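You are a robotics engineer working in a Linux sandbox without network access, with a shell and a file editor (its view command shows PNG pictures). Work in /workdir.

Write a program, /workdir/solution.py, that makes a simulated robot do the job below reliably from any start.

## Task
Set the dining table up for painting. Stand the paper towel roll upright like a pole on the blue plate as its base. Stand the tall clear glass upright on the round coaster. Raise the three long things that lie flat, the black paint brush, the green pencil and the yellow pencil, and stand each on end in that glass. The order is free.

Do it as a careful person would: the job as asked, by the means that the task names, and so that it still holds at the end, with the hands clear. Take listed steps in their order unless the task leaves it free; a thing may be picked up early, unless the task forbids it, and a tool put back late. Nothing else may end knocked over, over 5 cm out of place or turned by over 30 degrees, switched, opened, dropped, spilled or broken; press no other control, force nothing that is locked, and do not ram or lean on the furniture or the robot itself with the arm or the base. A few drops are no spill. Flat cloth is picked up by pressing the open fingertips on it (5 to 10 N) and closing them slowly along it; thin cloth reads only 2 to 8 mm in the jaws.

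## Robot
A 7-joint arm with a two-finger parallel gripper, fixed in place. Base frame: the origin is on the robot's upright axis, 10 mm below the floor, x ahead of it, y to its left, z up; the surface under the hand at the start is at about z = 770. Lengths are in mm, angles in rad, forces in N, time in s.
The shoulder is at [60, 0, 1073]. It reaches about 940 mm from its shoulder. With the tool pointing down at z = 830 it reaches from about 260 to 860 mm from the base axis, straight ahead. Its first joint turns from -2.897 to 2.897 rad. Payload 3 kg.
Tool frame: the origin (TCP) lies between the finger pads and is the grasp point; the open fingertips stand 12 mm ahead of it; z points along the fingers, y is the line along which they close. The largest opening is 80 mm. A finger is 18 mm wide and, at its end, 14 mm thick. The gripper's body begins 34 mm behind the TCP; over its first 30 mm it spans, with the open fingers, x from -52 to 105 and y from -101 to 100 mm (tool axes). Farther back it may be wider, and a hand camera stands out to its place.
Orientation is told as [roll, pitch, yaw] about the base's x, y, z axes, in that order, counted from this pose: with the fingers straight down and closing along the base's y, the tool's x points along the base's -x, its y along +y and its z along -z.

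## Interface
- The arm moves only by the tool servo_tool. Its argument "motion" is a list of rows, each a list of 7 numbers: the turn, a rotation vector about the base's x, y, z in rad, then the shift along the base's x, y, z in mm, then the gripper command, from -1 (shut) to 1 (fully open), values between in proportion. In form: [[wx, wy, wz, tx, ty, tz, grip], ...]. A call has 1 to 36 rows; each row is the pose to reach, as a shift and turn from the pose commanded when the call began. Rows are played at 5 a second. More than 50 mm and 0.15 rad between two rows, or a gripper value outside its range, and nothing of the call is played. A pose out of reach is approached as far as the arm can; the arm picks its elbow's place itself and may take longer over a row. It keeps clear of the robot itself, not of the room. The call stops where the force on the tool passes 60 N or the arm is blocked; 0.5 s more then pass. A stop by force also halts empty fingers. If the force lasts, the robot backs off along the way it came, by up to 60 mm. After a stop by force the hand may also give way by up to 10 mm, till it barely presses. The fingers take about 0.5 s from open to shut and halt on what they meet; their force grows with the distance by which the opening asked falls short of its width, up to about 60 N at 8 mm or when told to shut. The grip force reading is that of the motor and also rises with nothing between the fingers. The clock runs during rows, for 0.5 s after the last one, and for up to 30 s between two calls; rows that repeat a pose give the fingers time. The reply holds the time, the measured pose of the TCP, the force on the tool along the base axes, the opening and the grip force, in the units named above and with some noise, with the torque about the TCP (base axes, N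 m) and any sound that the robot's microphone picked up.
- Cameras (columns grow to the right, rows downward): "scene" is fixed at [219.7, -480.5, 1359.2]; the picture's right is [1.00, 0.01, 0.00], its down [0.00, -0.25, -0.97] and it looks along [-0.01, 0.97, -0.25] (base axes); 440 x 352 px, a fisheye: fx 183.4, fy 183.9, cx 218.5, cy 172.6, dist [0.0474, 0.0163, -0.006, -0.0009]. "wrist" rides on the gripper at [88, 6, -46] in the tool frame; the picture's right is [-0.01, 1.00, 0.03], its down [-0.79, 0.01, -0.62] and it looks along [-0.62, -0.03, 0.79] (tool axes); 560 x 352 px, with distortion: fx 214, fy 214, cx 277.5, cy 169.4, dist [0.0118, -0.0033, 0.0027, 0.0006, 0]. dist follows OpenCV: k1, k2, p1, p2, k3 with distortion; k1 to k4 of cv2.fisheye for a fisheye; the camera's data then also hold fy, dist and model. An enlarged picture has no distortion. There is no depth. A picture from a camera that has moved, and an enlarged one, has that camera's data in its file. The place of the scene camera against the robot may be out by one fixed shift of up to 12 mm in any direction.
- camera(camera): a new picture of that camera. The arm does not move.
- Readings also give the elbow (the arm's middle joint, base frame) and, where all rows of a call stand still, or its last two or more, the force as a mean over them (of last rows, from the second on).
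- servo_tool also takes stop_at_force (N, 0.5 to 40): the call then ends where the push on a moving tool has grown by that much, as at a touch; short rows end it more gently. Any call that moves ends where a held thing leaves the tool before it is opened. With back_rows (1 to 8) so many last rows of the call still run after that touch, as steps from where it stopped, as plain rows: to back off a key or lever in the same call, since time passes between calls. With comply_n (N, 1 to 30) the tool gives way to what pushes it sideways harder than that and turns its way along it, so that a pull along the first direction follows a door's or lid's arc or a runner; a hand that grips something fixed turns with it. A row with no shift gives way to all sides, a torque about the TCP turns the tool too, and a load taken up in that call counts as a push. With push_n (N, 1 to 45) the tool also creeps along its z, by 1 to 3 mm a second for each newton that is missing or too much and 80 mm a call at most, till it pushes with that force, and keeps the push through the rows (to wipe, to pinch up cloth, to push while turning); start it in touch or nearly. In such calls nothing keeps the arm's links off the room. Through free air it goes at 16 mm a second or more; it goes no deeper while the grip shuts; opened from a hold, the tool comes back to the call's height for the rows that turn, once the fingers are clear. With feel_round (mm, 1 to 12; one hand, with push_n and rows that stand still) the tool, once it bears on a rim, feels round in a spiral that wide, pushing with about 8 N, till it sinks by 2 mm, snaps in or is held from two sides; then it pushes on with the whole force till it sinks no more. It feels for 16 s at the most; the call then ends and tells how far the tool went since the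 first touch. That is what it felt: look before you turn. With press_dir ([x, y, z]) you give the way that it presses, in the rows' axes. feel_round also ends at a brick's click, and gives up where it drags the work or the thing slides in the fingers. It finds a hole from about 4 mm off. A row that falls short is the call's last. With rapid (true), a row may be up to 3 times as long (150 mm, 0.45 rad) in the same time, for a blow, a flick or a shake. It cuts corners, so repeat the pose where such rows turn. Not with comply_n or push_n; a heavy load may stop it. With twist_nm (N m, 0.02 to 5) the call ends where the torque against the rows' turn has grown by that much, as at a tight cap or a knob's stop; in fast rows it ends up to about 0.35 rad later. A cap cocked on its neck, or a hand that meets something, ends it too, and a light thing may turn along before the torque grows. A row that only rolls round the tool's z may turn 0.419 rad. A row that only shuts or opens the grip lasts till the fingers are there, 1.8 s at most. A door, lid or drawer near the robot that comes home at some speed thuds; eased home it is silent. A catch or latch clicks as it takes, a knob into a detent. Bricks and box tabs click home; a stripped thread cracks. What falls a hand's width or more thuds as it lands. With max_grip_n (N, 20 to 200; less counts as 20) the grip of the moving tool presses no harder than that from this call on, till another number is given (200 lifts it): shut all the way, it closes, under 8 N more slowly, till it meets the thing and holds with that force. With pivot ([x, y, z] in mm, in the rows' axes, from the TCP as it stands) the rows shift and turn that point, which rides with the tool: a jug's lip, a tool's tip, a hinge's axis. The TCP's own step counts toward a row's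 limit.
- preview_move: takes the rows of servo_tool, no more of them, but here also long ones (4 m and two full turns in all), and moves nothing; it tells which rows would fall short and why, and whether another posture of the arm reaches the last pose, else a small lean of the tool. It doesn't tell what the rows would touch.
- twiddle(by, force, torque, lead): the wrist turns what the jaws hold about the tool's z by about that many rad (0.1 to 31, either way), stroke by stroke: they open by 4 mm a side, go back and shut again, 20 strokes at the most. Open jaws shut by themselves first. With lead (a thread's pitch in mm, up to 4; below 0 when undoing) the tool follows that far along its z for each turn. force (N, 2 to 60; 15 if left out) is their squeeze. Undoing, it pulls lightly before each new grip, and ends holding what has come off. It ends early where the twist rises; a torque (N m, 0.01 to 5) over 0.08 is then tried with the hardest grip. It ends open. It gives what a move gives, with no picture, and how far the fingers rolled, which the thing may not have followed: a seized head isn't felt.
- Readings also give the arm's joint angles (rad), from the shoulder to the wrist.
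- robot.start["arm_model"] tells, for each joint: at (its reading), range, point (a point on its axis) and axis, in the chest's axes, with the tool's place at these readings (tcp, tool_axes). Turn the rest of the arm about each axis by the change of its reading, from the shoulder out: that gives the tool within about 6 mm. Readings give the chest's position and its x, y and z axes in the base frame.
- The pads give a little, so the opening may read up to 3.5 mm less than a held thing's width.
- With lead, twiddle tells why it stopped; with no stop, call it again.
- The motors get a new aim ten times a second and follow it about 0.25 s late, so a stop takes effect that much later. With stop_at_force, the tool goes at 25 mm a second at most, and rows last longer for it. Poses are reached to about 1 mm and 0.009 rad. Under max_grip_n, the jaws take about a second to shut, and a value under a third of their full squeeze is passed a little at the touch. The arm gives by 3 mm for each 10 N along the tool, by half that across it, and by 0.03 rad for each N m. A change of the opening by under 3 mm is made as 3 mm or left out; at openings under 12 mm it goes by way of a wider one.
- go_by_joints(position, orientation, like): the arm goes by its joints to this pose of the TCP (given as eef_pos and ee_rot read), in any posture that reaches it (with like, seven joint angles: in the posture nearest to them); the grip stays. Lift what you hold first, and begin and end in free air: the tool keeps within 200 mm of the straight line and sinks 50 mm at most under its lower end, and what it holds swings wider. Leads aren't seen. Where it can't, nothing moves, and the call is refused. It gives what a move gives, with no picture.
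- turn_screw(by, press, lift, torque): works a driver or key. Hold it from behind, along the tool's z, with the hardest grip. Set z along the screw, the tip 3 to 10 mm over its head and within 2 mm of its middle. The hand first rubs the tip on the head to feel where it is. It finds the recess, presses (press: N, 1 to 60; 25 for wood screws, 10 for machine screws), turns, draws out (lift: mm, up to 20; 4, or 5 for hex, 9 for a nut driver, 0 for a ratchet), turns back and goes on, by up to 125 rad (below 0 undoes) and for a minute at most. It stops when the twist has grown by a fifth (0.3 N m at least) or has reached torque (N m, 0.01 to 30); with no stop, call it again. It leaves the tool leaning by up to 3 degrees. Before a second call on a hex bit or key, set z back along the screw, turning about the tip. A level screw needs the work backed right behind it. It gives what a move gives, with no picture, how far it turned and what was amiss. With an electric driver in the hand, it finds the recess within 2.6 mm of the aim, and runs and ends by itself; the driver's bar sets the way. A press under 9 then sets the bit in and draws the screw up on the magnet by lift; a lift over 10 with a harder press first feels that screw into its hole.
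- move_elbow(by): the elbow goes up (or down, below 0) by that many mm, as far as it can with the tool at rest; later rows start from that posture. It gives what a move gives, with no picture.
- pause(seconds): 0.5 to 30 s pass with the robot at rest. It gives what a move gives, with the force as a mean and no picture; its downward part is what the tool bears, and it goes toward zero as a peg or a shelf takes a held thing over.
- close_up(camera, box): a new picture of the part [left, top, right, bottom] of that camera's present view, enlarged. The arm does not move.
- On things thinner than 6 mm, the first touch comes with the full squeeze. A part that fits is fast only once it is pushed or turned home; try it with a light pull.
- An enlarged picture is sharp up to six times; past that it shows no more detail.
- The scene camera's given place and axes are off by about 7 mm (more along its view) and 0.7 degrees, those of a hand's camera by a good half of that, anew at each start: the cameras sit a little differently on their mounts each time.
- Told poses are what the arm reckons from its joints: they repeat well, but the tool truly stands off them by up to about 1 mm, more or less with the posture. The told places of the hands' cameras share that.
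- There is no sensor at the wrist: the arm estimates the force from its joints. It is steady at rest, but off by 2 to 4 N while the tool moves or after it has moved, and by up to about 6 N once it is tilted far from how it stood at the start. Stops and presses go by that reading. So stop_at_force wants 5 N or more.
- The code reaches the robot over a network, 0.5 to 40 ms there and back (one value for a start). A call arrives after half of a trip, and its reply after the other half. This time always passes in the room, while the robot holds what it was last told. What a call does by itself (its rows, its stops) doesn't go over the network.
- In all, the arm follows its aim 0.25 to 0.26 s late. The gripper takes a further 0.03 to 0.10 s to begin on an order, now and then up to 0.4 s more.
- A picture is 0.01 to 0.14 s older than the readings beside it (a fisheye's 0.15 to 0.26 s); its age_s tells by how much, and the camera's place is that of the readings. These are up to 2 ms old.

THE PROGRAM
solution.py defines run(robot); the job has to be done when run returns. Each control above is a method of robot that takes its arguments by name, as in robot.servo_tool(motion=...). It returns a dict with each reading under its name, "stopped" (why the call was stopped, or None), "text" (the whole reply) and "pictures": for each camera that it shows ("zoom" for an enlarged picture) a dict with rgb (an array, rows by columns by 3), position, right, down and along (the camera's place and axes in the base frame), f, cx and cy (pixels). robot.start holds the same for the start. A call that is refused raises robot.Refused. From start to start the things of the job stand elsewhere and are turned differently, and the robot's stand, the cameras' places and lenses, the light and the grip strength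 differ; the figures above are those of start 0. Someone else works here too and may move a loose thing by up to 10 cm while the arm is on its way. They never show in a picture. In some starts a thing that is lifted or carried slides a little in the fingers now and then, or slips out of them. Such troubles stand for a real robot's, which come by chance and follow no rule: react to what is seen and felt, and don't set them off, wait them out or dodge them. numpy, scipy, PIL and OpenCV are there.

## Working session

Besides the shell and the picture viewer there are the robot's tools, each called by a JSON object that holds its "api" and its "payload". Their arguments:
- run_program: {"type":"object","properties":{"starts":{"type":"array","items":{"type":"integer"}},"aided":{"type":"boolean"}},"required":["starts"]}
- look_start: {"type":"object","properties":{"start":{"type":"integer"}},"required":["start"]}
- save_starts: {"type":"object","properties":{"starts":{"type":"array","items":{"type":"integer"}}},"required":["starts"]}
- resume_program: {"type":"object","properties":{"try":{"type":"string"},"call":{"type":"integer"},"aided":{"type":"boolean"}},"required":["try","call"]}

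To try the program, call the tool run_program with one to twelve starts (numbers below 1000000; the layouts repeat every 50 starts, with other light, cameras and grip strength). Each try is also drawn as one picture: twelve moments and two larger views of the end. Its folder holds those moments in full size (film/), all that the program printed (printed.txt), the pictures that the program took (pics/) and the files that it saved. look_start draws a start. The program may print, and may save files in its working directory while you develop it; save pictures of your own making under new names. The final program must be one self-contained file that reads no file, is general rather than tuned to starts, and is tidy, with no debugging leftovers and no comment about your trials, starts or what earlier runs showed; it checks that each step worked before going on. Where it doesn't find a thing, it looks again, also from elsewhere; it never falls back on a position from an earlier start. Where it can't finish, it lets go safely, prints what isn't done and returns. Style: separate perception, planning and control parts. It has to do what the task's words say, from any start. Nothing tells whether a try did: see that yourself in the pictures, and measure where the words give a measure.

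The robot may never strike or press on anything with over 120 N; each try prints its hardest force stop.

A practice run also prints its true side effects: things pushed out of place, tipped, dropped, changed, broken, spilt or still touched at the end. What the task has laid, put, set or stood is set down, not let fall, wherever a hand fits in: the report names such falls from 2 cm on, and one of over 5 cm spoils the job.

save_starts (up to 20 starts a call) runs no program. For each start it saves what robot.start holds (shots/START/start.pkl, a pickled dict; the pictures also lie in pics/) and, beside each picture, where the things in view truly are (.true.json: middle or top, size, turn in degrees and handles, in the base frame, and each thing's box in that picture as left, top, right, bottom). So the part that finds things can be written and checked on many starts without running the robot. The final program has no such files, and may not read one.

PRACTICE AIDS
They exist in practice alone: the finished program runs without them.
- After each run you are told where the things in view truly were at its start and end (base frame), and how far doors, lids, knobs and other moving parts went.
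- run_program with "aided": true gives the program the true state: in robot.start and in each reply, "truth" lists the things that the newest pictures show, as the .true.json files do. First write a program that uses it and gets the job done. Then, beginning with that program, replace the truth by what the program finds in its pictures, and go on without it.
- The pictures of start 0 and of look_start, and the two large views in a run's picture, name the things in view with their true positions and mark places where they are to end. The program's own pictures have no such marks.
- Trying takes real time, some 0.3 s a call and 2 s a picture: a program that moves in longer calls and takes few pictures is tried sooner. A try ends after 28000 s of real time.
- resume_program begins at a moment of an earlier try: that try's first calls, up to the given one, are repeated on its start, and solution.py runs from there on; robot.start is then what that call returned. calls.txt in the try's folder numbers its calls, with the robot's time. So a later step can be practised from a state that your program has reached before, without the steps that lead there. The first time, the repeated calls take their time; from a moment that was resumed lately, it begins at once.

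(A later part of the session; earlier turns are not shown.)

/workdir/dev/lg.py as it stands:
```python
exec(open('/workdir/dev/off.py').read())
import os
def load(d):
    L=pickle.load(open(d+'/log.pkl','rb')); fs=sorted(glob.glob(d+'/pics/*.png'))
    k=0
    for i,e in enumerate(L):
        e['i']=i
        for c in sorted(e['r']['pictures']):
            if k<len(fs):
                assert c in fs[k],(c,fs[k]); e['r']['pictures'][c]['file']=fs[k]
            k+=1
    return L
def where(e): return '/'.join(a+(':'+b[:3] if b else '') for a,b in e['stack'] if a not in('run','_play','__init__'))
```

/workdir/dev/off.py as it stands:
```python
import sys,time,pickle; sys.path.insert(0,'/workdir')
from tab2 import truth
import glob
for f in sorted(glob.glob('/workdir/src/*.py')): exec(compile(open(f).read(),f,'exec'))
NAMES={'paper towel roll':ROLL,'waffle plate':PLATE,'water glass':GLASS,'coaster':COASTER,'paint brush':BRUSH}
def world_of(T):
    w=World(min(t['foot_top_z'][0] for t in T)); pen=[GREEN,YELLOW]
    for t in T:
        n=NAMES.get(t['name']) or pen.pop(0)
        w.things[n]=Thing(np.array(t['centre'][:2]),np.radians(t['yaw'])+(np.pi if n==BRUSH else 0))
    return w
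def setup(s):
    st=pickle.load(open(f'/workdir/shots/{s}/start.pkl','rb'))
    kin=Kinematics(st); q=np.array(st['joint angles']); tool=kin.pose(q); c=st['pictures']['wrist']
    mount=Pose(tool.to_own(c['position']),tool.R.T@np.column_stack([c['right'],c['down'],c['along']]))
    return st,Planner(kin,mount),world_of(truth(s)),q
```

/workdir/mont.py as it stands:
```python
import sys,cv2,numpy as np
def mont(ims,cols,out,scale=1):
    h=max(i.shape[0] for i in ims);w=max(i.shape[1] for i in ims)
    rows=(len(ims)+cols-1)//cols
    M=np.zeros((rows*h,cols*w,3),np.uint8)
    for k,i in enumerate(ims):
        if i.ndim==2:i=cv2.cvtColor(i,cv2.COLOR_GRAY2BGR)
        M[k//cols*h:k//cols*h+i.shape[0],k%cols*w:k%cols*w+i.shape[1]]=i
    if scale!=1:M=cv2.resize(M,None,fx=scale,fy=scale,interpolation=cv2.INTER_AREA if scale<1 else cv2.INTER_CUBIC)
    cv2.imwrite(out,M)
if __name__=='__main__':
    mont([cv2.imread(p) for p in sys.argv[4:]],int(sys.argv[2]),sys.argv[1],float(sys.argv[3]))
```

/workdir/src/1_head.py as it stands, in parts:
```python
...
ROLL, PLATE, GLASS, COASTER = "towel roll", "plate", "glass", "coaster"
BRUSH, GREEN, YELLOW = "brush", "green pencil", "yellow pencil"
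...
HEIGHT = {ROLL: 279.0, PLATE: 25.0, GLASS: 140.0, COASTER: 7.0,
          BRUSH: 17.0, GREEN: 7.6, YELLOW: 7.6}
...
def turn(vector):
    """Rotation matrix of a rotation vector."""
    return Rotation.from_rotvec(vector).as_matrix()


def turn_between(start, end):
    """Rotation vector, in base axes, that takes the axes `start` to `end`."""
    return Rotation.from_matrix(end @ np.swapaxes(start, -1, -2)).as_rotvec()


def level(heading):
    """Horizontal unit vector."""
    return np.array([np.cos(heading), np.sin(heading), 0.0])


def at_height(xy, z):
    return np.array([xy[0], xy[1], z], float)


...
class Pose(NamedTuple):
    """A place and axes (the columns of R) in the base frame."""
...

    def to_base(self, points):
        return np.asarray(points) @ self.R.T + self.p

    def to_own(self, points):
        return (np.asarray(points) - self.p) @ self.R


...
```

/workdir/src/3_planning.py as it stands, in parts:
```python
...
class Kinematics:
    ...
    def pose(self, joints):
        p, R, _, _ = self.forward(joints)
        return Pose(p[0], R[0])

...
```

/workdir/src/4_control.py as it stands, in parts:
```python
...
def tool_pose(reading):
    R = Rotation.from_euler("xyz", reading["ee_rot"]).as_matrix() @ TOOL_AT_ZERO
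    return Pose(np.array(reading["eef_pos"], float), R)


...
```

View /workdir/v/a.png

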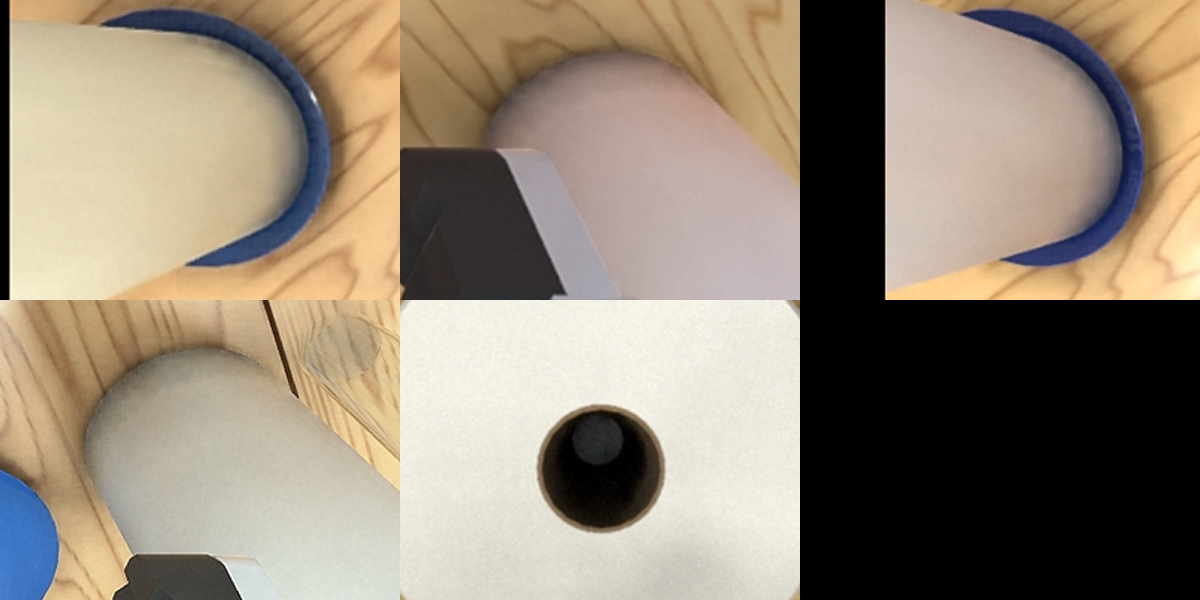

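```bash
cd /workdir && cat runs/013_start5/pics/079_zoom.json; echo; cat runs/013_start5/pics/078_wrist.json; echo; cat > src/2_perception.py <<'E'
# ======================================================================================
# Perception
# ======================================================================================

AS_TOLD = Pose(np.zeros(3), np.eye(3))


def camera_pose(picture):
    axes = np.column_stack([picture["right"], picture["down"], picture["along"]])
    return Pose(np.array(picture["position"], float), Rotation.from_matrix(axes).as_matrix())


def circle(radius, count=24):
    """Points of a level circle round the origin."""
    return np.array([radius * level(a) for a in np.linspace(0, 2 * np.pi, count, endpoint=False)])


def hand_solids(opening):
    """Corners of the convex parts of the hand that its camera can see, in the tool frame."""
    finger = [[(x, y, z) for x in (-13, 13) for y, z in part]
              for part in ([(-3, 17), (18, 17), (-3, -14), (19, -14)],
                           [(0, -10), (20, -10), (10, -50), (36, -34), (36, -50)])]
    solids = [(np.array(part) + [0, opening / 2, 0]) * [1, side, 1]
              for part in finger for side in (-1, 1)]
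    return solids + [np.array(list(itertools.product((-54, 34), (-104, 104), (-36, -60))))]


class Grid(NamedTuple):
    """A level raster: x runs along its rows and y down its columns."""
    corner: np.ndarray
    step: float
    size: tuple

    @classmethod
    def covering(cls, places, margin, step):
        places = np.reshape(places, (-1, 2))
        size = (np.ptp(places, axis=0) + 2 * margin) / step
        return cls(places.min(0) - margin, step, (int(size[0]) + 1, int(size[1]) + 1))

    def place(self, cells):
        return self.corner + self.step * np.asarray(cells)

    def cell(self, places):
        return np.rint((places - self.corner) / self.step).astype(np.int32)


class View:
    """A picture without distortion, in logarithmic colours, and where it was taken from."""

    def __init__(self, picture, correction=AS_TOLD):
        self.colour = np.log(np.asarray(picture["rgb"], np.float32) + 12)
        self.lens = np.array([[picture["f"], 0, picture["cx"]],
                              [0, picture.get("fy", picture["f"]), picture["cy"]], [0, 0, 1]])
        self.told = camera_pose(picture)
        self.pose = self.told.carrying(correction)
        self.clear = np.ones(self.colour.shape[:2], np.float32)

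    def pixels(self, points):
        seen = self.pose.to_own(points) @ self.lens.T
        centre, depth = self.lens[:2, 2], seen[..., 2:]
        return centre + (seen[..., :2] - depth * centre) / np.maximum(depth, 2.0)

    def mask(self, solid):
        """Leaves out what a convex solid covers."""
        solid = solid[self.pose.to_own(solid)[:, 2] > 0]
        if len(solid):
            cv2.fillConvexPoly(self.clear, cv2.convexHull(np.int32(self.pixels(solid))), 0)

    def sample(self, image, points):
        """Values of an image of this view's size at points in the room."""
        columns, rows = np.moveaxis(self.pixels(points), -1, 0)
        return ndimage.map_coordinates(image, [rows, columns], order=1)

    def sees(self, points):
        return self.sample(self.clear, points) > 0.99

    def from_above(self, image, grid, z):
        """The image laid onto a level plane, and how finely each cell is seen (0: not at all)."""
        plane = np.column_stack([[grid.step, 0, 0], [0, grid.step, 0],
                                 at_height(grid.corner, z) - self.pose.p])
        mapping = self.lens @ self.pose.R.T @ plane
        rows, columns = np.indices(self.clear.shape, np.float32)
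        a, b, c = np.float32(-self.pose.R[2] @ np.linalg.inv(self.lens))
        fall = a * columns + b * rows + c
        fineness = fall * np.float32(self.lens[0, 0] / max(self.pose.p[2] - z, 1.0))
        flags = cv2.INTER_LINEAR | cv2.WARP_INVERSE_MAP
        return (cv2.warpPerspective(image, mapping, grid.size, None, flags, cv2.BORDER_REPLICATE),
                cv2.warpPerspective(self.clear * (fall > 0.25) * fineness, mapping, grid.size,
                                    None, flags))


def blurred(image, sigma):
    return cv2.GaussianBlur(image, (0, 0), sigma)


def brightness(view):
    return view.colour.mean(-1)


# ---- the table's height and the camera's true place ----------------------------------------

def grain_matches(views, table, search):
    """Spots of the wood's grain found in two views: both views' numbers and the two rays."""
    grid, half = Grid.covering([(-150, -1050), (1150, 1050)], 0, 2.0), 10
    wide = half + int(search / grid.step)
    plans = []
    for view in views:
        plan, fineness = view.from_above(brightness(view), grid, table)
        plan = np.clip(128 + 700 * (plan - blurred(plan, 4)), 0, 255).astype(np.uint8)
        plans.append((plan, cv2.erode(np.uint8(fineness > 0.45), np.ones((2 * wide + 3,) * 2),
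                                      borderValue=0)))
    matches = []
    for i, j in itertools.combinations(range(len(views)), 2):
        (first, in_first), (second, in_second) = plans[i], plans[j]
        x, y, width, height = cv2.boundingRect(in_first & in_second)
        if min(width, height) < 10 or np.linalg.norm(views[i].pose.p - views[j].pose.p) < 20:
            continue
        box = np.s_[y:y + height, x:x + width]
        spots = cv2.goodFeaturesToTrack(first[box], 40, 0.01, 16, blockSize=11,
                                        mask=in_first[box] & in_second[box])
        for u, v in [] if spots is None else np.int32(spots[:, 0]) + (x, y):
            fit = cv2.matchTemplate(second[v - wide:v + wide + 1, u - wide:u + wide + 1],
                                    first[v - half:v + half + 1, u - half:u + half + 1],
                                    cv2.TM_CCOEFF_NORMED)
            best, cell = peak(fit)
            if best > 0.7 and 0 < cell.min() and cell.max() < len(fit) - 1:
                places = grid.place([(u, v), cell + (u, v) - (wide - half)])
                matches.append(((i, j), [views[k].pose.to_own(at_height(xy, table))
                                         for k, xy in zip((i, j), places)]))
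    return matches


def peak(image):
    """The greatest value of an image and its column and row, to a fraction of a cell."""
    _, best, _, (u, v) = cv2.minMaxLoc(image)
    cell = np.array([u, v], float)
    for axis, near in enumerate((image[v, max(u - 1, 0):u + 2], image[max(v - 1, 0):v + 2, u])):
        if len(near) == 3:
            cell[axis] += (near[2] - near[0]) / max(4 * near[1] - 2 * (near[0] + near[2]), 1e-9)
    return best, cell


def calibrate(views, table):
    """Makes the views agree on the wood's grain.  Returns the table's height, the outline of
    what was seen of it and the camera's true pose against the told one; or None."""
    state = np.array([0, 0, 0, 0, 0, 0, table], float)
    spread = np.array([3, 3, 3, 0.006, 0.006, 0.006])
    for search in (28.0, 6.0):
        matches = grain_matches(views, state[6], search)
        if len(matches) < 60:
            return None
        numbers, rays = map(np.array, zip(*matches))
        told_p = np.array([view.told.p for view in views])[numbers]
        told_R = np.array([view.told.R for view in views])[numbers]

        def on_table(state):
            eyes = told_p + told_R @ state[:3]
            ways = np.einsum("mkij,mkj->mki", told_R, rays @ turn(state[3:6]).T)
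            return (eyes + ways * (state[6] - eyes[..., 2:]) / ways[..., 2:])[..., :2]

        def misfit(state):
            return np.append(np.diff(on_table(state), axis=1), 0.2 * state[:6] / spread)

        for tolerance in (search / 4, search / 12):
            state = optimize.least_squares(misfit, state, loss="cauchy", f_scale=tolerance,
                                           x_scale=np.append(spread, 3)).x
        correction = Pose(state[:3], turn(state[3:6]))
        for view in views:
            view.pose = view.told.carrying(correction)
    places = on_table(state)
    error = np.linalg.norm(places[:, 0] - places[:, 1], axis=1)
    calibrate.dbg = (places, error, numbers)
    agreed = places[error < 1.5, 0]
    neighbours = (np.linalg.norm(agreed[:, None] - agreed, axis=-1) < 70).sum(1)
    return state[6], cv2.convexHull(np.float32(agreed[neighbours > 3])), correction


E
python3 - <<'E'
s=open('/workdir/src/1_head.py').read()
s=s.replace('''    def to_base(self, points):''','''    def carrying(self, other):
        """The pose in the base frame of `other`, which is given in this one's frame."""
        return Pose(self.to_base(other.p), self.R @ other.R)

    def to_base(self, points):''')
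open('/workdir/src/1_head.py','w').write(s)
E
cat > dev/vw.py <<'E'
exec(open('/workdir/dev/lg.py').read())
from mont import mont
cv2.setNumThreads(1)
class Run:
    def __init__(s,d):
        s.d=d; s.L=load(d); st=s.L[0]['r']; tool=tool_pose(st); c=camera_pose(st['pictures']['wrist'])
        s.mount=Pose(tool.to_own(c.p),tool.R.T@c.R); s.corr=AS_TOLD; s.shots=[]; T={}
        for e in s.L:
            r=e['r']
            if 'eef_pos' in r: w=r['gripper_width']; ff=r['finger_force']
            for k,p in r['pictures'].items():
                if k!='scene' and 'file' in p: s.shots.append(dict(e=e,i=e['i'],kind=k,pic=p,w=w,ff=ff,where=where(e),truth=r.get('truth',[])))
        allT=[t for e in s.L[:40] for t in e['r'].get('truth',[])]
        if allT: s.table=np.median([t['foot_top_z'][0] for t in allT])
        f=d+'/cal.pkl'
        if os.path.exists(f): s.z,s.outline,c=pickle.load(open(f,'rb')); s.corr=Pose(*c)
    def view(s,sh):
        p=dict(sh['pic']); im=cv2.imread(p['file'])[...,::-1]
        if 'dist' in p and sh['kind']=='wrist':
            K=np.array([[p['f'],0,p['cx']],[0,p['fy'],p['cy']],[0,0,1]]); m=cv2.initUndistortRectifyMap(K,np.array(p['dist']),None,K,(560,352),cv2.CV_32FC1); im=cv2.remap(np.ascontiguousarray(im),*m,cv2.INTER_CUBIC,borderMode=cv2.BORDER_REPLICATE)
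        p['rgb']=im; v=View(p,s.corr); v.bgr=np.ascontiguousarray(im[...,::-1]); R=v.told.R@s.mount.R.T; v.tool=Pose(v.told.p-R@s.mount.p,R); v.sh=sh
        for solid in hand_solids(sh['w']): v.mask(v.tool.to_base(solid))
        return v
    def survey(s): return [s.view(sh) for sh in s.shots if sh['where']=='survey/tiles']
E
cat > dev/t_cal.py <<'E'
exec(open('/workdir/dev/vw.py').read())
for d in sys.argv[1:]:
    r=Run(d); r.corr=AS_TOLD; V=r.survey(); t=time.time(); z,o,c=calibrate(V,762.)
    pickle.dump((z,o,tuple(c)),open(d+'/cal.pkl','wb')); P,err,N=calibrate.dbg
    first=(N%4==0).any(1)
    print(d,len(V),'z %.1f true %d'%(z,r.table),np.round(c.p,1),np.round(np.degrees(turn_between(np.eye(3),c.R)),2),'n',len(err),(err<1.5).sum(),'med %.2f %.2f'%(np.median(err[first]),np.median(err[~first])),'area %.2f'%(cv2.contourArea(o)/1e6),'%.1fs'%(time.time()-t))
E
export OMP_NUM_THREADS=1 OPENBLAS_NUM_THREADS=1; python3 dev/t_cal.py runs/013_* runs/011_* > /tmp/a & python3 dev/t_cal.py runs/012_*; wait; cat /tmp/a
```

```text
{"position": [654.7, -237.5, 1252.0], "right": [-0.9985, 0.0553, 0.0058], "down": [0.0554, 0.9801, 0.1904], "along": [0.0049, 0.1904, -0.9817], "f": 398.1, "cx": 281.5, "cy": 233.2, "age_s": 0.104}
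{"position": [654.7, -237.3, 1252.0], "right": [-0.9985, 0.0555, 0.0058], "down": [0.0556, 0.9801, 0.1905], "along": [0.005, 0.1906, -0.9816], "f": 270.5, "cx": 278.9, "cy": 183.7, "fy": 270.9, "dist": [-0.0465, 0.0146, -0.0011, 0.0007, 0], "model": "radial", "age_s": 0.107}
runs/012_start0 24 z 851.8 true 770 [ -2.9  41.8 -69.5] [0.18 0.12 0.09] n 1207 654 med 1.75 1.11 area 0.94 1.6s
runs/012_start1 24 z 866.2 true 754 [  -0.4   41.1 -112.4] [0.03 0.16 0.36] n 777 537 med 0.86 0.75 area 0.59 1.3s
runs/012_start12 24 z 946.9 true 768 [ -17.8   78.2 -157.5] [ 0.03 -0.22  0.55] n 1316 729 med 1.07 1.36 area 0.68 1.5s
runs/012_start2 24 z 748.9 true 752 [0.9 0.8 9.8] [ 0.05  0.07 -0.02] n 1131 931 med 0.57 0.57 area 0.85 1.4s
runs/012_start27 24 z 748.6 true 760 [-3.8 -9.   3.7] [ 0.31  0.38 -0.02] n 682 498 med 1.15 0.40 area 0.70 1.3s
runs/012_start3 24 z 701.1 true 762 [  0.2 -25.6  54.9] [-0.35 -0.15 -0.1 ] n 828 405 med 1.37 1.71 area 0.76 1.3s
runs/012_start34 24 z 762.5 true 766 [ 2.   2.1 -3.6] [-0.51 -0.21 -0.34] n 300 209 med 0.81 0.63 area 0.31 1.4s
runs/012_start42 24 z 812.7 true 761 [  4.2  18.  -48.9] [-0.25 -0.1   0.07] n 1129 729 med 0.48 0.75 area 0.76 1.6s
runs/012_start5 24 z 764.7 true 761 [  1.7   2.2 -16.9] [-0.09 -0.07 -0.29] n 899 583 med 1.31 0.80 area 0.67 1.3s
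runs/012_start6 24 z 724.4 true 760 [ -1.4 -12.   38.1] [-0.03  0.44  0.04] n 983 666 med 0.70 0.87 area 0.67 1.5s
runs/012_start8 24 z 816.7 true 751 [  5.8  31.7 -54.3] [ 0.04 -0.05  0.18] n 1117 622 med 1.22 1.36 area 0.84 1.5s
runs/012_start9 24 z 840.4 true 764 [  6.2  41.3 -65.7] [-0.22 -0.16 -0.02] n 674 496 med 0.86 0.66 area 0.94 1.3s
runs/013_start0 28 z 769.0 true 770 [1.1 1.8 5.6] [ 0.11  0.14 -0.  ] n 1886 1168 med 1.18 1.04 area 0.96 2.0s
runs/013_start1 28 z 754.8 true 754 [-1.  -0.9 -6.4] [0.05 0.21 0.08] n 1160 833 med 0.83 0.74 area 0.72 1.6s
runs/013_start10 28 z 769.5 true 768 [ 2.6  8.  -5.7] [-0.03  0.65 -0.71] n 1358 887 med 0.82 1.31 area 0.73 1.7s
runs/013_start2 28 z 752.2 true 752 [0.7 1.8 6.4] [0.01 0.09 0.01] n 1553 1190 med 0.75 0.74 area 0.78 1.8s
runs/013_start26 28 z 768.8 true 768 [-2.8  1.   3. ] [ 0.24 -0.06 -0.18] n 961 639 med 1.01 1.04 area 0.84 1.6s
runs/013_start3 28 z 765.5 true 762 [-1.9  3.2 -3. ] [-0.43 -0.29  0.1 ] n 1170 748 med 0.88 1.14 area 0.80 1.7s
runs/013_start5 28 z 761.3 true 761 [  1.9   0.3 -13.9] [-0.1  -0.08 -0.29] n 1219 782 med 1.34 0.82 area 0.66 1.7s
runs/013_start6 28 z 758.6 true 760 [-0.7  4.2  7.2] [0.08 0.41 0.12] n 1318 902 med 0.62 0.61 area 0.95 1.8s
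runs/013_start8 28 z 750.8 true 751 [3.1 2.5 6.5] [ 0.1   0.02 -0.02] n 1723 1081 med 0.92 1.13 area 0.80 1.9s
runs/013_start9 28 z 765.0 true 764 [0.9 4.4 2.4] [-0.23 -0.1  -0.18] n 901 653 med 0.74 0.75 area 0.93 1.6s
runs/011_start26 28 z 768.9 true 768 [-3.1  1.3  2.8] [ 0.25 -0.04 -0.18] n 1052 773 med 0.72 0.91 area 0.95 1.6s
runs/011_start36 28 z 752.4 true 752 [ 0.   1.  -0.9] [-0.1  -0.1  -0.03] n 1430 978 med 0.83 0.98 area 0.92 1.8s
```

```bash
cd /workdir && cat > /tmp/c2.py <<'E'
exec(open('/workdir/dev/vw.py').read())
for d in sys.argv[1:]:
    r=Run(d); V=r.survey(); M=grain_matches(V,r.z,6.); N,rays=map(np.array,zip(*M)); rays=rays/rays[...,2:]
    tp=np.array([v.told.p for v in V])[N]; tR=np.array([v.told.R for v in V])[N]
    def res(s,mode):
        q=rays.copy(); r2=(q[...,:2]**2).sum(-1,keepdims=True)
        if 'f' in mode: q[...,:2]*=1+s[7]
        if 'a' in mode: q[...,1]*=1+s[8]
        if 'c' in mode: q[...,:2]+=s[9:11]
        if 'k' in mode: q[...,:2]*=1+s[11]*r2+s[12]*r2**2
        e=tp+tR@s[:3]; w=np.einsum('mkij,mkj->mki',tR,q@turn(s[3:6]).T)
        P=(e+w*(s[6]-e[...,2:])/w[...,2:])[...,:2]; return P[:,1]-P[:,0]
    c=r.L[0]['r']['pictures']['wrist']; print(d,c['f'],c['fy'],c['dist'],r.table)
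    for mode in ('','f','fac','fack'):
        s0=np.r_[np.zeros(6),r.z,np.zeros(6)]
        s=optimize.least_squares(lambda s:np.r_[res(s,mode).ravel(),s[7:]],s0,loss='cauchy',f_scale=.5,x_scale=np.r_[3,3,3,.006,.006,.006,3,np.ones(6)*.01]).x
        print('  %4s'%mode,'med %.2f'%np.median(np.linalg.norm(res(s,mode),axis=1)),np.round(s[:3],1),np.round(np.degrees(s[3:6]),2),'%.1f'%s[6],np.round(s[7:],4))
E
export OMP_NUM_THREADS=1 OPENBLAS_NUM_THREADS=1; python3 /tmp/c2.py runs/013_start{5,0,10,3}
```

```text
runs/013_start5 270.5 270.9 [-0.0465  0.0146 -0.0011  0.0007  0.    ] 761.0
       med 1.00 [  1.9   0.7 -14.1] [-0.07 -0.08 -0.29] 761.5 [0. 0. 0. 0. 0. 0.]
     f med 1.00 [  1.9   0.7 -13.9] [-0.06 -0.08 -0.29] 761.5 [0.0003 0.     0.     0.     0.     0.    ]
   fac med 1.00 [  1.1   0.8 -14.2] [-0.07 -0.08 -0.29] 761.6 [-0.      0.      0.0014 -0.0001  0.      0.    ]
  fack med 1.00 [  1.1   1.  -14. ] [-0.06 -0.07 -0.29] 761.6 [ 0.0006  0.      0.0014 -0.0004 -0.0016  0.0014]
runs/013_start0 214.0 214.0 [ 0.0118 -0.0033  0.0027  0.0006  0.    ] 770.0
       med 1.12 [1.  1.7 6.1] [ 0.12  0.15 -0.01] 768.5 [0. 0. 0. 0. 0. 0.]
     f med 1.12 [1.  1.7 6. ] [ 0.11  0.15 -0.01] 768.5 [-0.0002  0.      0.      0.      0.      0.    ]
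   fac med 1.10 [1.6 2.6 7.7] [ 0.17  0.15 -0.01] 767.9 [ 0.0019  0.0009 -0.001  -0.0012  0.      0.    ]
  fack med 1.10 [1.5 2.6 7.3] [ 0.15  0.15 -0.01] 767.9 [ 0.0016  0.0007 -0.001  -0.0013 -0.0006  0.0003]
runs/013_start10 258.7 258.6 [ 0.0176 -0.0034  0.0001  0.0004  0.    ] 768.0
       med 0.95 [ 2.6  8.1 -5.9] [-0.03  0.65 -0.71] 769.7 [0. 0. 0. 0. 0. 0.]
     f med 0.94 [ 2.5  7.9 -6.6] [-0.05  0.65 -0.71] 769.7 [-0.0012  0.      0.      0.      0.      0.    ]
   fac med 0.94 [ 2.3  8.7 -6.1] [-0.04  0.65 -0.71] 769.4 [-0.0008  0.0006  0.0004 -0.0013  0.      0.    ]
  fack med 0.93 [ 2.3  8.8 -5.9] [-0.03  0.65 -0.71] 769.4 [-0.0004  0.0007  0.0005 -0.0014 -0.0014  0.0013]
runs/013_start3 249.0 248.8 [-0.0073  0.0074 -0.0006 -0.0004  0.    ] 762.0
       med 0.93 [-1.9  3.4 -3.1] [-0.41 -0.29  0.1 ] 765.7 [0. 0. 0. 0. 0. 0.]
     f med 0.92 [-1.9  3.5 -2.8] [-0.4  -0.29  0.1 ] 765.7 [0.0006 0.     0.     0.     0.     0.    ]
   fac med 0.91 [-2.6  3.9 -2.8] [-0.42 -0.28  0.1 ] 765.5 [ 0.0002  0.0001  0.0013 -0.0012  0.      0.    ]
  fack med 0.90 [-2.6  3.8 -2.6] [-0.41 -0.29  0.1 ] 765.5 [ 0.0003  0.0002  0.0012 -0.001   0.0007 -0.0003]
```

```bash
cd /workdir && cat > /tmp/c3.py <<'E'
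exec(open('/workdir/dev/vw.py').read())
for d in sys.argv[1:]:
    r=Run(d); V=r.survey(); M=grain_matches(V,r.z,6.); N,rays=map(np.array,zip(*M)); rays=rays/rays[...,2:]
    tp=np.array([v.told.p for v in V])[N]; tR=np.array([v.told.R for v in V])[N]; n=len(V)
    def res(s,k):
        q=rays.copy(); q[...,:2]+=s[7:].reshape(-1,2)[N//k]/1000
        e=tp+tR@s[:3]; w=np.einsum('mkij,mkj->mki',tR,q@turn(s[3:6]).T)
        P=(e+w*(s[6]-e[...,2:])/w[...,2:])[...,:2]; return P[:,1]-P[:,0]
    for k in (4,1):
        m=n//k*2; s0=np.r_[np.zeros(6),r.z,np.zeros(m)]
        s=optimize.least_squares(lambda s:np.r_[res(s,k).ravel(),s[7:]*.2],s0,loss='cauchy',f_scale=.5,x_scale=np.r_[3,3,3,.006,.006,.006,3,np.ones(m)]).x
        print(d,k,'med %.2f'%np.median(np.linalg.norm(res(s,k),axis=1)),np.round(s[:3],1),np.round(np.degrees(s[3:6]),2),'%.1f'%s[6],r.table)
    print(np.round(s[7:].reshape(-1,8),1))
    print([ (np.round(v.told.p-V[4].told.p,1).tolist(),v.sh['pic']['age_s']) for v in V[4:8]])
E
export OMP_NUM_THREADS=1 OPENBLAS_NUM_THREADS=1; python3 /tmp/c3.py runs/013_start{5,0,3}
```

```text
runs/013_start5 4 med 0.75 [  1.5   1.4 -14.7] [-0.07 -0.06 -0.33] 761.0 761.0
runs/013_start5 1 med 0.62 [  1.8   1.  -15.3] [-0.08 -0.05 -0.32] 762.3 761.0
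[[-0.8  1.7  1.8  0.8 -0.  -0.  -0.  -3.7]
 [ 1.4 -0.5  0.7  0.1  1.7  0.2  2.2 -0.5]
 [ 0.5 -1.8  0.6 -1.4  1.2 -1.4  0.5 -0.6]
 [-0.   0.2  1.3  1.3  0.3  0.8  0.4  0.6]
 [-0.  -0.  -0.  -0.   0.5  0.7  1.6  0.9]
 [-0.3  1.  -0.7  0.6  0.   1.   0.4  1.5]
 [-1.7  0.6 -2.1  0.5 -2.3  0.3 -1.5  0.1]]
[([0.0, 0.0, 0.0], 0.111), ([0.0, 0.0, 0.0], 0.097), ([0.0, 0.0, 0.0], 0.094), ([-0.1, 0.0, 0.0], 0.124)]
runs/013_start0 4 med 0.84 [1.3 0.8 4. ] [0.12 0.1  0.17] 772.5 770.0
runs/013_start0 1 med 0.64 [1.6 2.7 1.5] [0.11 0.12 0.1 ] 774.7 770.0
[[-3.1  3.6 -0.5  2.5 -0.   0.  -1.8  3. ]
 [ 0.4 -0.7 -1.1  1.1  0.2  0.9 -0.5  1.1]
 [-0.5  0.2 -0.5  0.8 -0.7  0.5 -0.5  0.5]
 [ 0.  -1.1  0.4  0.1 -0.3 -0.4 -0.1 -0.2]
 [-0.   0.  -0.   0.  -0.1 -3.   0.7 -1.5]
 [ 2.3  1.3  3.   1.1  1.6  0.7  2.5  1. ]
 [-2.1  3.2 -1.6  1.9 -1.7  0.7 -1.3  0.4]]
[([0.0, 0.0, 0.0], 0.113), ([0.0, 0.0, 0.0], 0.11), ([0.0, 0.0, 0.0], 0.096), ([-0.1, 0.0, 0.0], 0.093)]
runs/013_start3 4 med 0.78 [-2.9  2.5  1.4] [-0.44 -0.33  0.24] 758.4 762.0
runs/013_start3 1 med 0.68 [-2.4  3.8 -3.3] [-0.43 -0.3   0.17] 764.8 762.0
[[ 3.2  1.4  3.4  1.5 -0.   0.   0.   0. ]
 [ 2.5 -0.9  2.5 -0.9  3.2 -1.2  3.4 -1.4]
 [ 1.5 -0.5  1.5 -2.   1.8 -2.5  1.3 -1.6]
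 [ 2.   1.5  1.4 -0.7  0.7 -0.8  0.5 -2.2]
 [-0.   0.   0.  -0.  -0.3 -2.2 -0.3 -2.3]
 [ 1.1 -0.4  0.6 -0.3  0.3 -0.6  0.7 -1.1]
 [ 0.3 -1.6  0.3 -1.3 -0.7 -0.3  0.3 -2.2]]
[([0.0, 0.0, 0.0], 0.077), ([0.0, 0.0, 0.0], 0.073), ([-0.1, 0.0, 0.0], 0.07), ([-0.1, 0.0, 0.0], 0.067)]
```

```bash
cd /workdir && python3 - <<'E'
s=open('/workdir/src/2_perception.py').read()
a=s.index('def calibrate(')
s=s[:a]+'''def calibrate(views, table, doubt):
    """Makes the views agree on the wood's grain, given the table's height to within `doubt`.
    Returns that height, the outline of what was seen of the table and the camera's true pose
    against the told one; or None."""
    guess = state = np.array([0, 0, 0, 0, 0, 0, table], float)
    spread = np.array([3.0, 3.0, 7.0, 0.006, 0.006, 0.006, doubt])
    for search in (36.0, 6.0):
        matches = grain_matches(views, state[6], search)
        if len(matches) < 60:
            return None
        numbers, rays = map(np.array, zip(*matches))
        told_p = np.array([view.told.p for view in views])[numbers]
        told_R = np.array([view.told.R for view in views])[numbers]

        def on_table(state):
            eyes = told_p + told_R @ state[:3]
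            ways = np.einsum("mkij,mkj->mki", told_R, rays @ turn(state[3:6]).T)
            return (eyes + ways * (state[6] - eyes[..., 2:]) / ways[..., 2:])[..., :2]

        def misfit(state, tolerance):
            apart = np.diff(on_table(state), axis=1)
            apart /= np.sqrt(1 + (apart ** 2).sum(-1, keepdims=True) / tolerance ** 2)
            return np.append(apart * np.sqrt(100 / len(apart)), (state - guess) / spread)

        for tolerance in (search, search / 3):
            state = optimize.least_squares(misfit, state, x_scale=spread, args=(tolerance,)).x
        correction = Pose(state[:3], turn(state[3:6]))
        for view in views:
            view.pose = view.told.carrying(correction)
    places = on_table(state)
    agreed = places[np.linalg.norm(places[:, 0] - places[:, 1], axis=1) < 2.0, 0]
    agreed = agreed[(np.linalg.norm(agreed[:, None] - agreed, axis=-1) < 70).sum(1) > 3]
    if len(agreed) < 60:
        return None
    return state[6], cv2.convexHull(np.float32(agreed)), correction


def mosaic(views, feature, grid, z):
    """The mean of a feature over the views on a level plane, and where it is known."""
    total = weight = 0.0
    for view in views:
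        plan, fineness = view.from_above(feature(view), grid, z)
        total, weight = total + plan * fineness ** 2, weight + fineness ** 2
    return total / (weight + 1e-9), weight > 0.02


'''
open('/workdir/src/2_perception.py','w').write(s)
E
cat > dev/t_cal.py <<'E'
exec(open('/workdir/dev/vw.py').read())
for d in sys.argv[1:]:
    r=Run(d); r.corr=AS_TOLD; V=r.survey(); t=time.time(); z0,o,c=calibrate(V,762.,15.); z,o,c=calibrate(V,r.table,.3)
    pickle.dump((z,o,tuple(c)),open(d+'/cal.pkl','wb'))
    print(d[5:],'dz %.1f'%(z0-r.table),np.round(c.p,1),np.round(np.degrees(turn_between(np.eye(3),c.R)),2),'area %.2f'%(cv2.contourArea(o)/1e6))
E
export OMP_NUM_THREADS=1 OPENBLAS_NUM_THREADS=1; python3 dev/t_cal.py runs/013_* runs/011_start36 > /tmp/a & python3 dev/t_cal.py runs/012_start{12,27,34,42,5}; wait; cat /tmp/a
cat > /tmp/m.py <<'E'
exec(open('/workdir/dev/vw.py').read())
ims=[]
for d in sys.argv[1:]:
    r=Run(d); V=r.survey(); g=Grid.covering([(0,-1000),(1200,1000)],0,2.5)
    im=np.stack([mosaic(V,lambda v:v.colour[...,k].copy(),g,r.z+4)[0] for k in (2,1,0)],-1); im=np.clip(np.exp(im)-12,0,255).astype(np.uint8)
    cv2.polylines(im,[g.cell(r.outline)],True,(0,255,0)); ims.append(im)
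mont(ims,3,'v/a.png')
E
python3 /tmp/m.py runs/013_start{9,6} runs/012_start34
```

```text
012_start12 dz 2.5 [-0.4  1.3  8.5] [-0.04 -0.02  0.12] area 1.01
012_start27 dz 0.8 [-4.1 -4.3 -7.1] [0.32 0.36 0.02] area 0.68
012_start34 dz -7.0 [ 2.   3.9 -7. ] [-0.46 -0.26 -0.33] area 0.51
012_start42 dz 4.0 [ 2.3 -4.  -1.1] [-0.23 -0.03 -0.08] area 0.74
012_start5 dz -6.4 [  1.7   0.5 -13.6] [-0.1  -0.05 -0.32] area 0.72
013_start0 dz -2.1 [1.2 2.1 4.7] [ 0.11  0.15 -0.02] area 1.05
013_start1 dz 0.6 [-1.4 -0.5 -5.7] [0.09 0.22 0.09] area 0.67
013_start10 dz 0.1 [ 2.5  7.1 -4.4] [-0.07  0.65 -0.71] area 0.90
013_start2 dz 0.3 [0.7 1.7 6.7] [0.02 0.09 0.01] area 0.78
013_start26 dz 0.6 [-2.7  0.9  3.8] [ 0.24 -0.08 -0.14] area 0.87
013_start3 dz 3.4 [-2.   2.5  0.2] [-0.36 -0.28  0.11] area 0.95
013_start5 dz 0.4 [  1.8   0.9 -13.7] [-0.03 -0.08 -0.29] area 0.73
013_start6 dz -1.2 [-0.7  4.1  6.5] [0.07 0.41 0.13] area 0.89
013_start8 dz 0.4 [3.  2.1 6.3] [ 0.05  0.03 -0.03] area 0.88
013_start9 dz 0.3 [0.7 4.3 3.3] [-0.2  -0.1  -0.17] area 0.94
011_start36 dz 0.1 [ 0.1  0.8 -0.5] [-0.12 -0.1  -0.01] area 0.93
```

View /workdir/v/a.png

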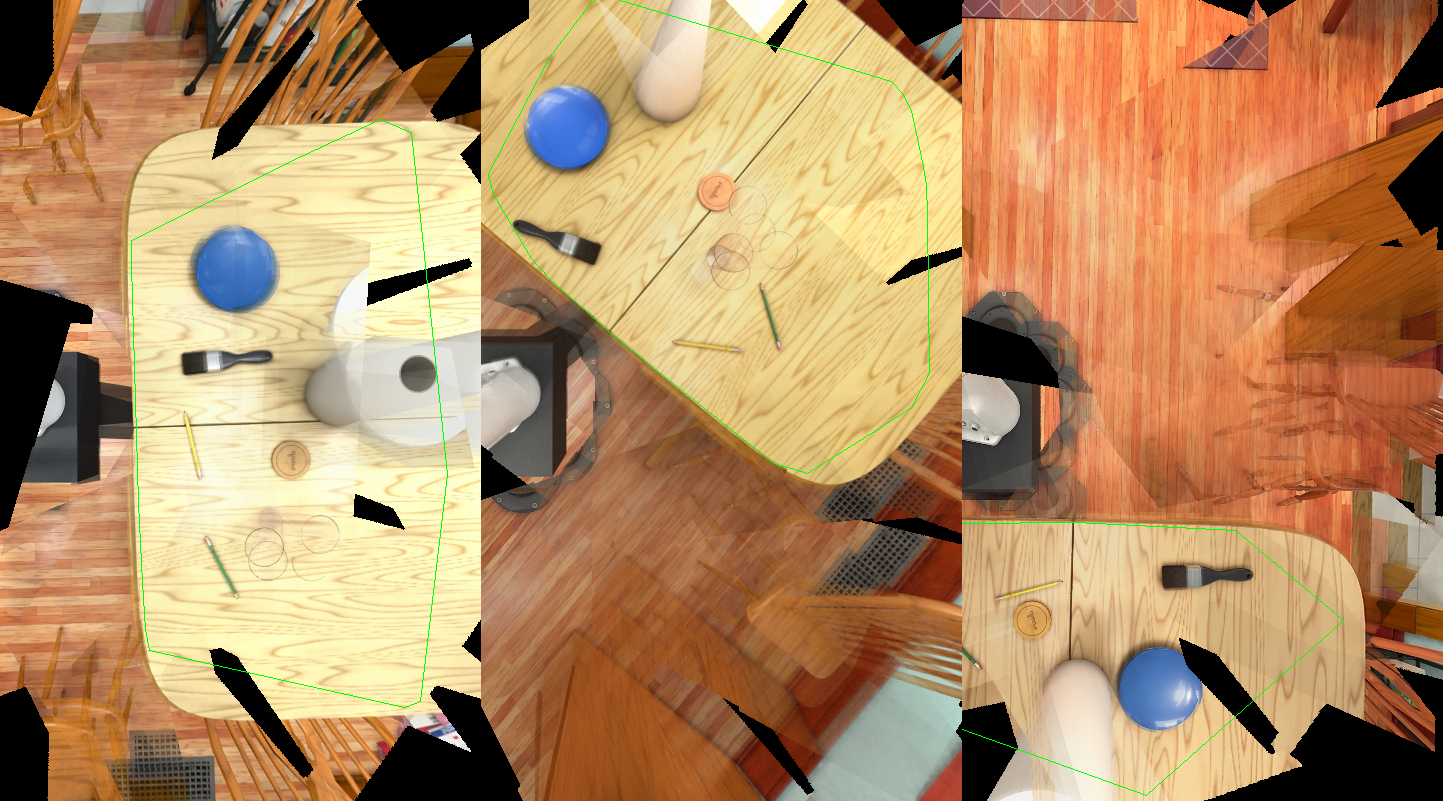

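```bash
cd /workdir && cat >> dev/vw.py <<'E'
KEY={ROLL:'roll',PLATE:'plate',GLASS:'glass',COASTER:'coaster',BRUSH:'brush',GREEN:'pencil',YELLOW:'pencil'}
def true_of(sh,name): return [t for t in sh['truth'] if KEY[name] in t['name']]
def ortho(v,xy,z,half,step):
    im,f=v.from_above(v.bgr,Grid.covering(xy,half,step),z); im[f==0]//=2; return im
E
cat > /tmp/m.py <<'E'
exec(open('/workdir/dev/vw.py').read())
cols=[]
for d in sorted(glob.glob('runs/013_*'))+['runs/011_start36']:
    if d.endswith('t10'): continue
    r=Run(d); col=[]
    def pick(f,k=0): return [s for s in r.shots if f(s)][k]
    for sh,n in ((pick(lambda s:s['where']=='column:gla/locate:gla/shot' and s['kind']=='zoom'),GLASS),(pick(lambda s:s['where']=='column:gla/shot'),GLASS),(pick(lambda s:s['where']=='column:gla/shot',1),GLASS),
        (pick(lambda s:s['where']=='column:gla/locate:gla/shot' and s['kind']=='zoom',-1),GLASS),(pick(lambda s:s['where']=='stick:yel/locate:gla/shot' and s['kind']=='zoom',-1),GLASS),(pick(lambda s:s['where']=='stick:bru/locate:gla/shot' and s['kind']=='zoom',-1),GLASS),(pick(lambda s:s['where']=='column:gla/locate:coa/shot' and s['kind']=='zoom'),COASTER)):
        t=true_of(sh,n)[0]; col.append(ortho(r.view(sh),t['centre'][:2],t['centre'][2]+HEIGHT[n]/2,55,0.65))
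    cols.append(col)
mont([c[k] for k in range(len(cols[0])) for c in cols],len(cols),'v/a.png')
E
python3 /tmp/m.py
```

```text
(no output)
```

View /workdir/v/a.png

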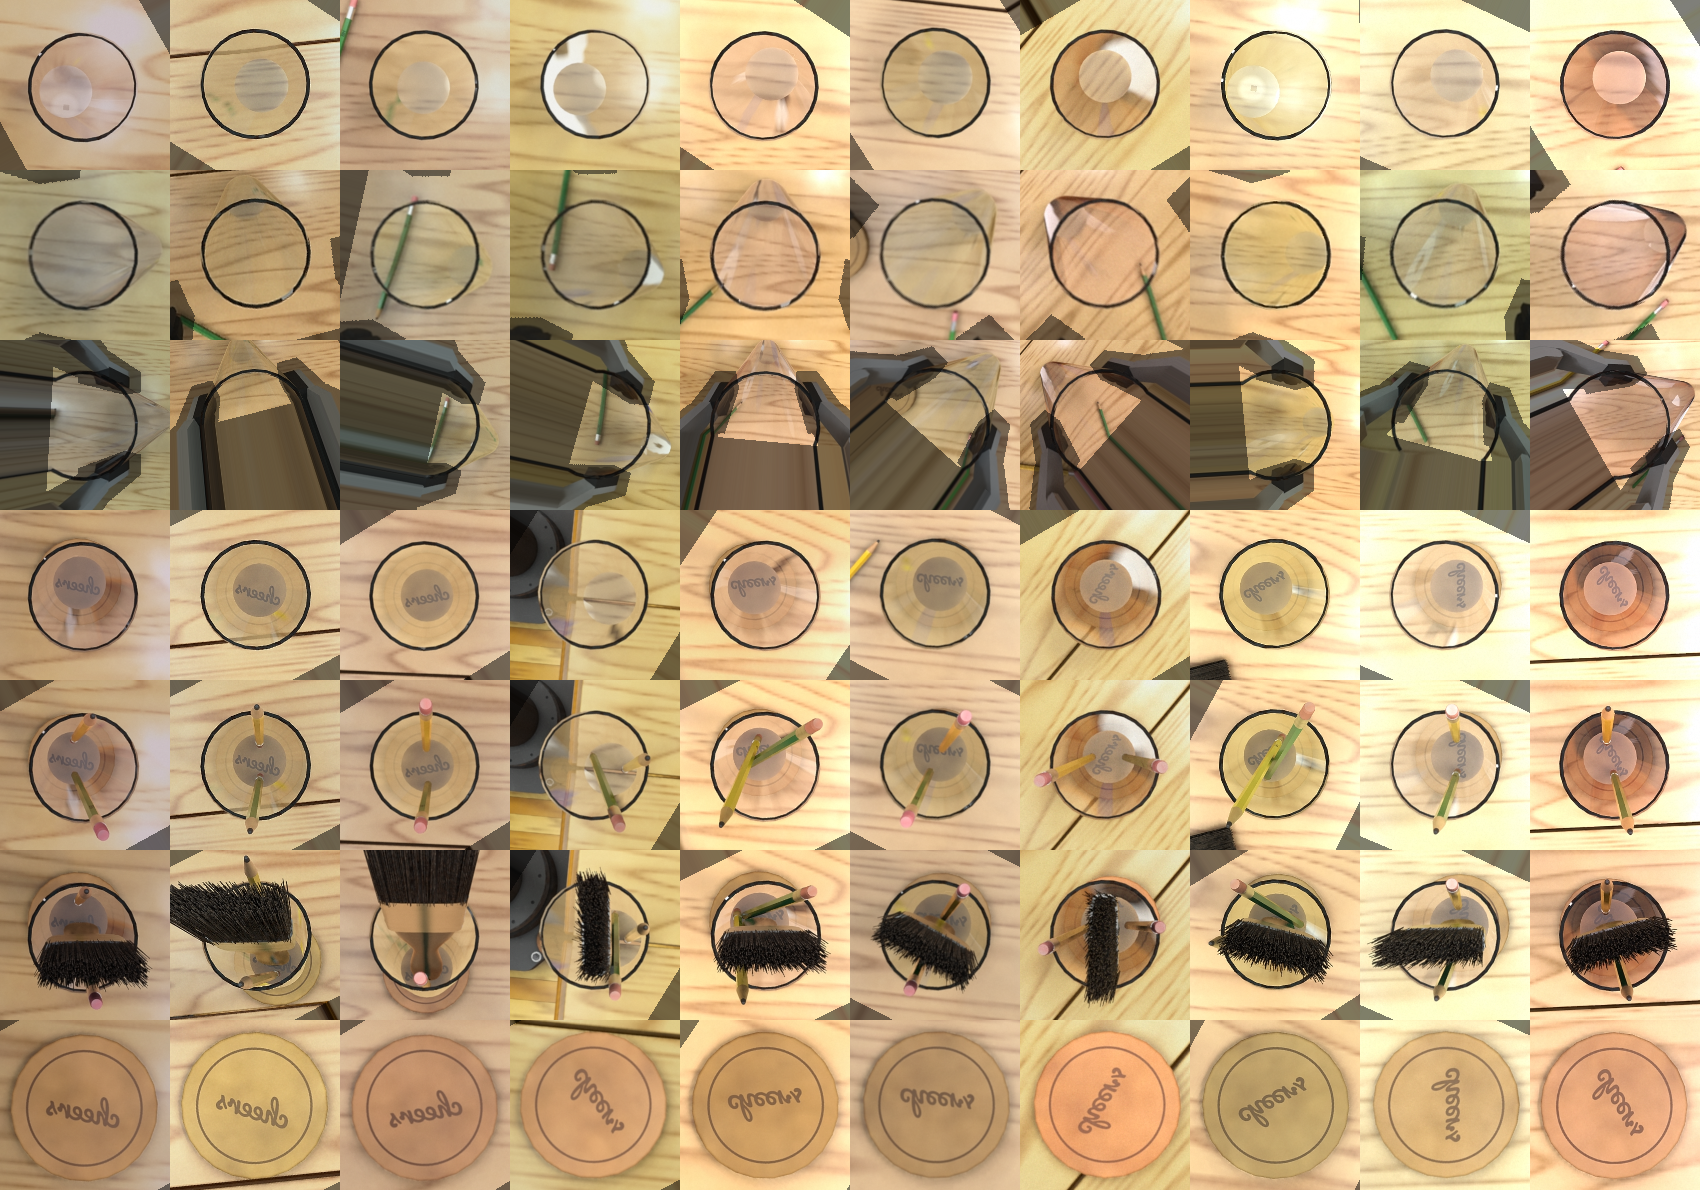

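```bash
cd /workdir && cat > /tmp/m.py <<'E'
exec(open('/workdir/dev/vw.py').read())
rows=[]; acc=[]
for d in sorted(glob.glob('runs/013_*'))+['runs/011_start36']:
    if d.endswith('t10'): continue
    r=Run(d); ims=[]
    for key,n in (('bru',BRUSH),('gre',GREEN),('yel',YELLOW)):
        sh=[s for s in r.shots if s['where']==f'stick:{key}/locate:{key}/shot' and s['kind']=='zoom'][-1]; v=r.view(sh)
        t=min(true_of(sh,n),key=lambda t:np.linalg.norm(v.pixels(np.array(t['centre']))-[280,175]))
        h=np.radians(t['yaw'])+np.pi*(n==BRUSH); W=36 if n==BRUSH else 18
        S,T=np.meshgrid(np.arange(-125,125,.5),np.arange(-W,W,.5)); P=np.array(t['centre'])+S[...,None]*level(h)+T[...,None]*level(h+np.pi/2)
        ims.append(np.stack([v.sample(v.bgr[...,k],P) for k in range(3)],-1))
    acc.append(ims[0]); rows+=[ims[0],np.vstack(ims[1:])]
m=np.mean(acc,0); rows.append(m.astype(np.uint8)); mont(rows,4,'v/a.png',0.85)
g=m[...,2]; k=g<(np.median(g[:5])+60)/2
print([(int(s/2-125),k[:,s].sum()/4) for s in range(20,490,16)])
E
python3 /tmp/m.py | sed 's/np.float64//g'
```

```text
[(-115, (0.0)), (-107, (26.25)), (-99, (27.25)), (-91, (27.25)), (-83, (26.75)), (-75, (26.75)), (-67, (26.75)), (-59, (26.25)), (-51, (3.0)), (-43, (0.0)), (-35, (0.0)), (-27, (0.0)), (-19, (0.0)), (-11, (24.25)), (-3, (22.0)), (5, (19.75)), (13, (16.5)), (21, (13.25)), (29, (10.75)), (37, (10.5)), (45, (11.25)), (53, (12.5)), (61, (14.0)), (69, (15.0)), (77, (15.5)), (85, (15.5)), (93, (15.0)), (101, (14.0)), (109, (11.25)), (117, (0.0))]
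```

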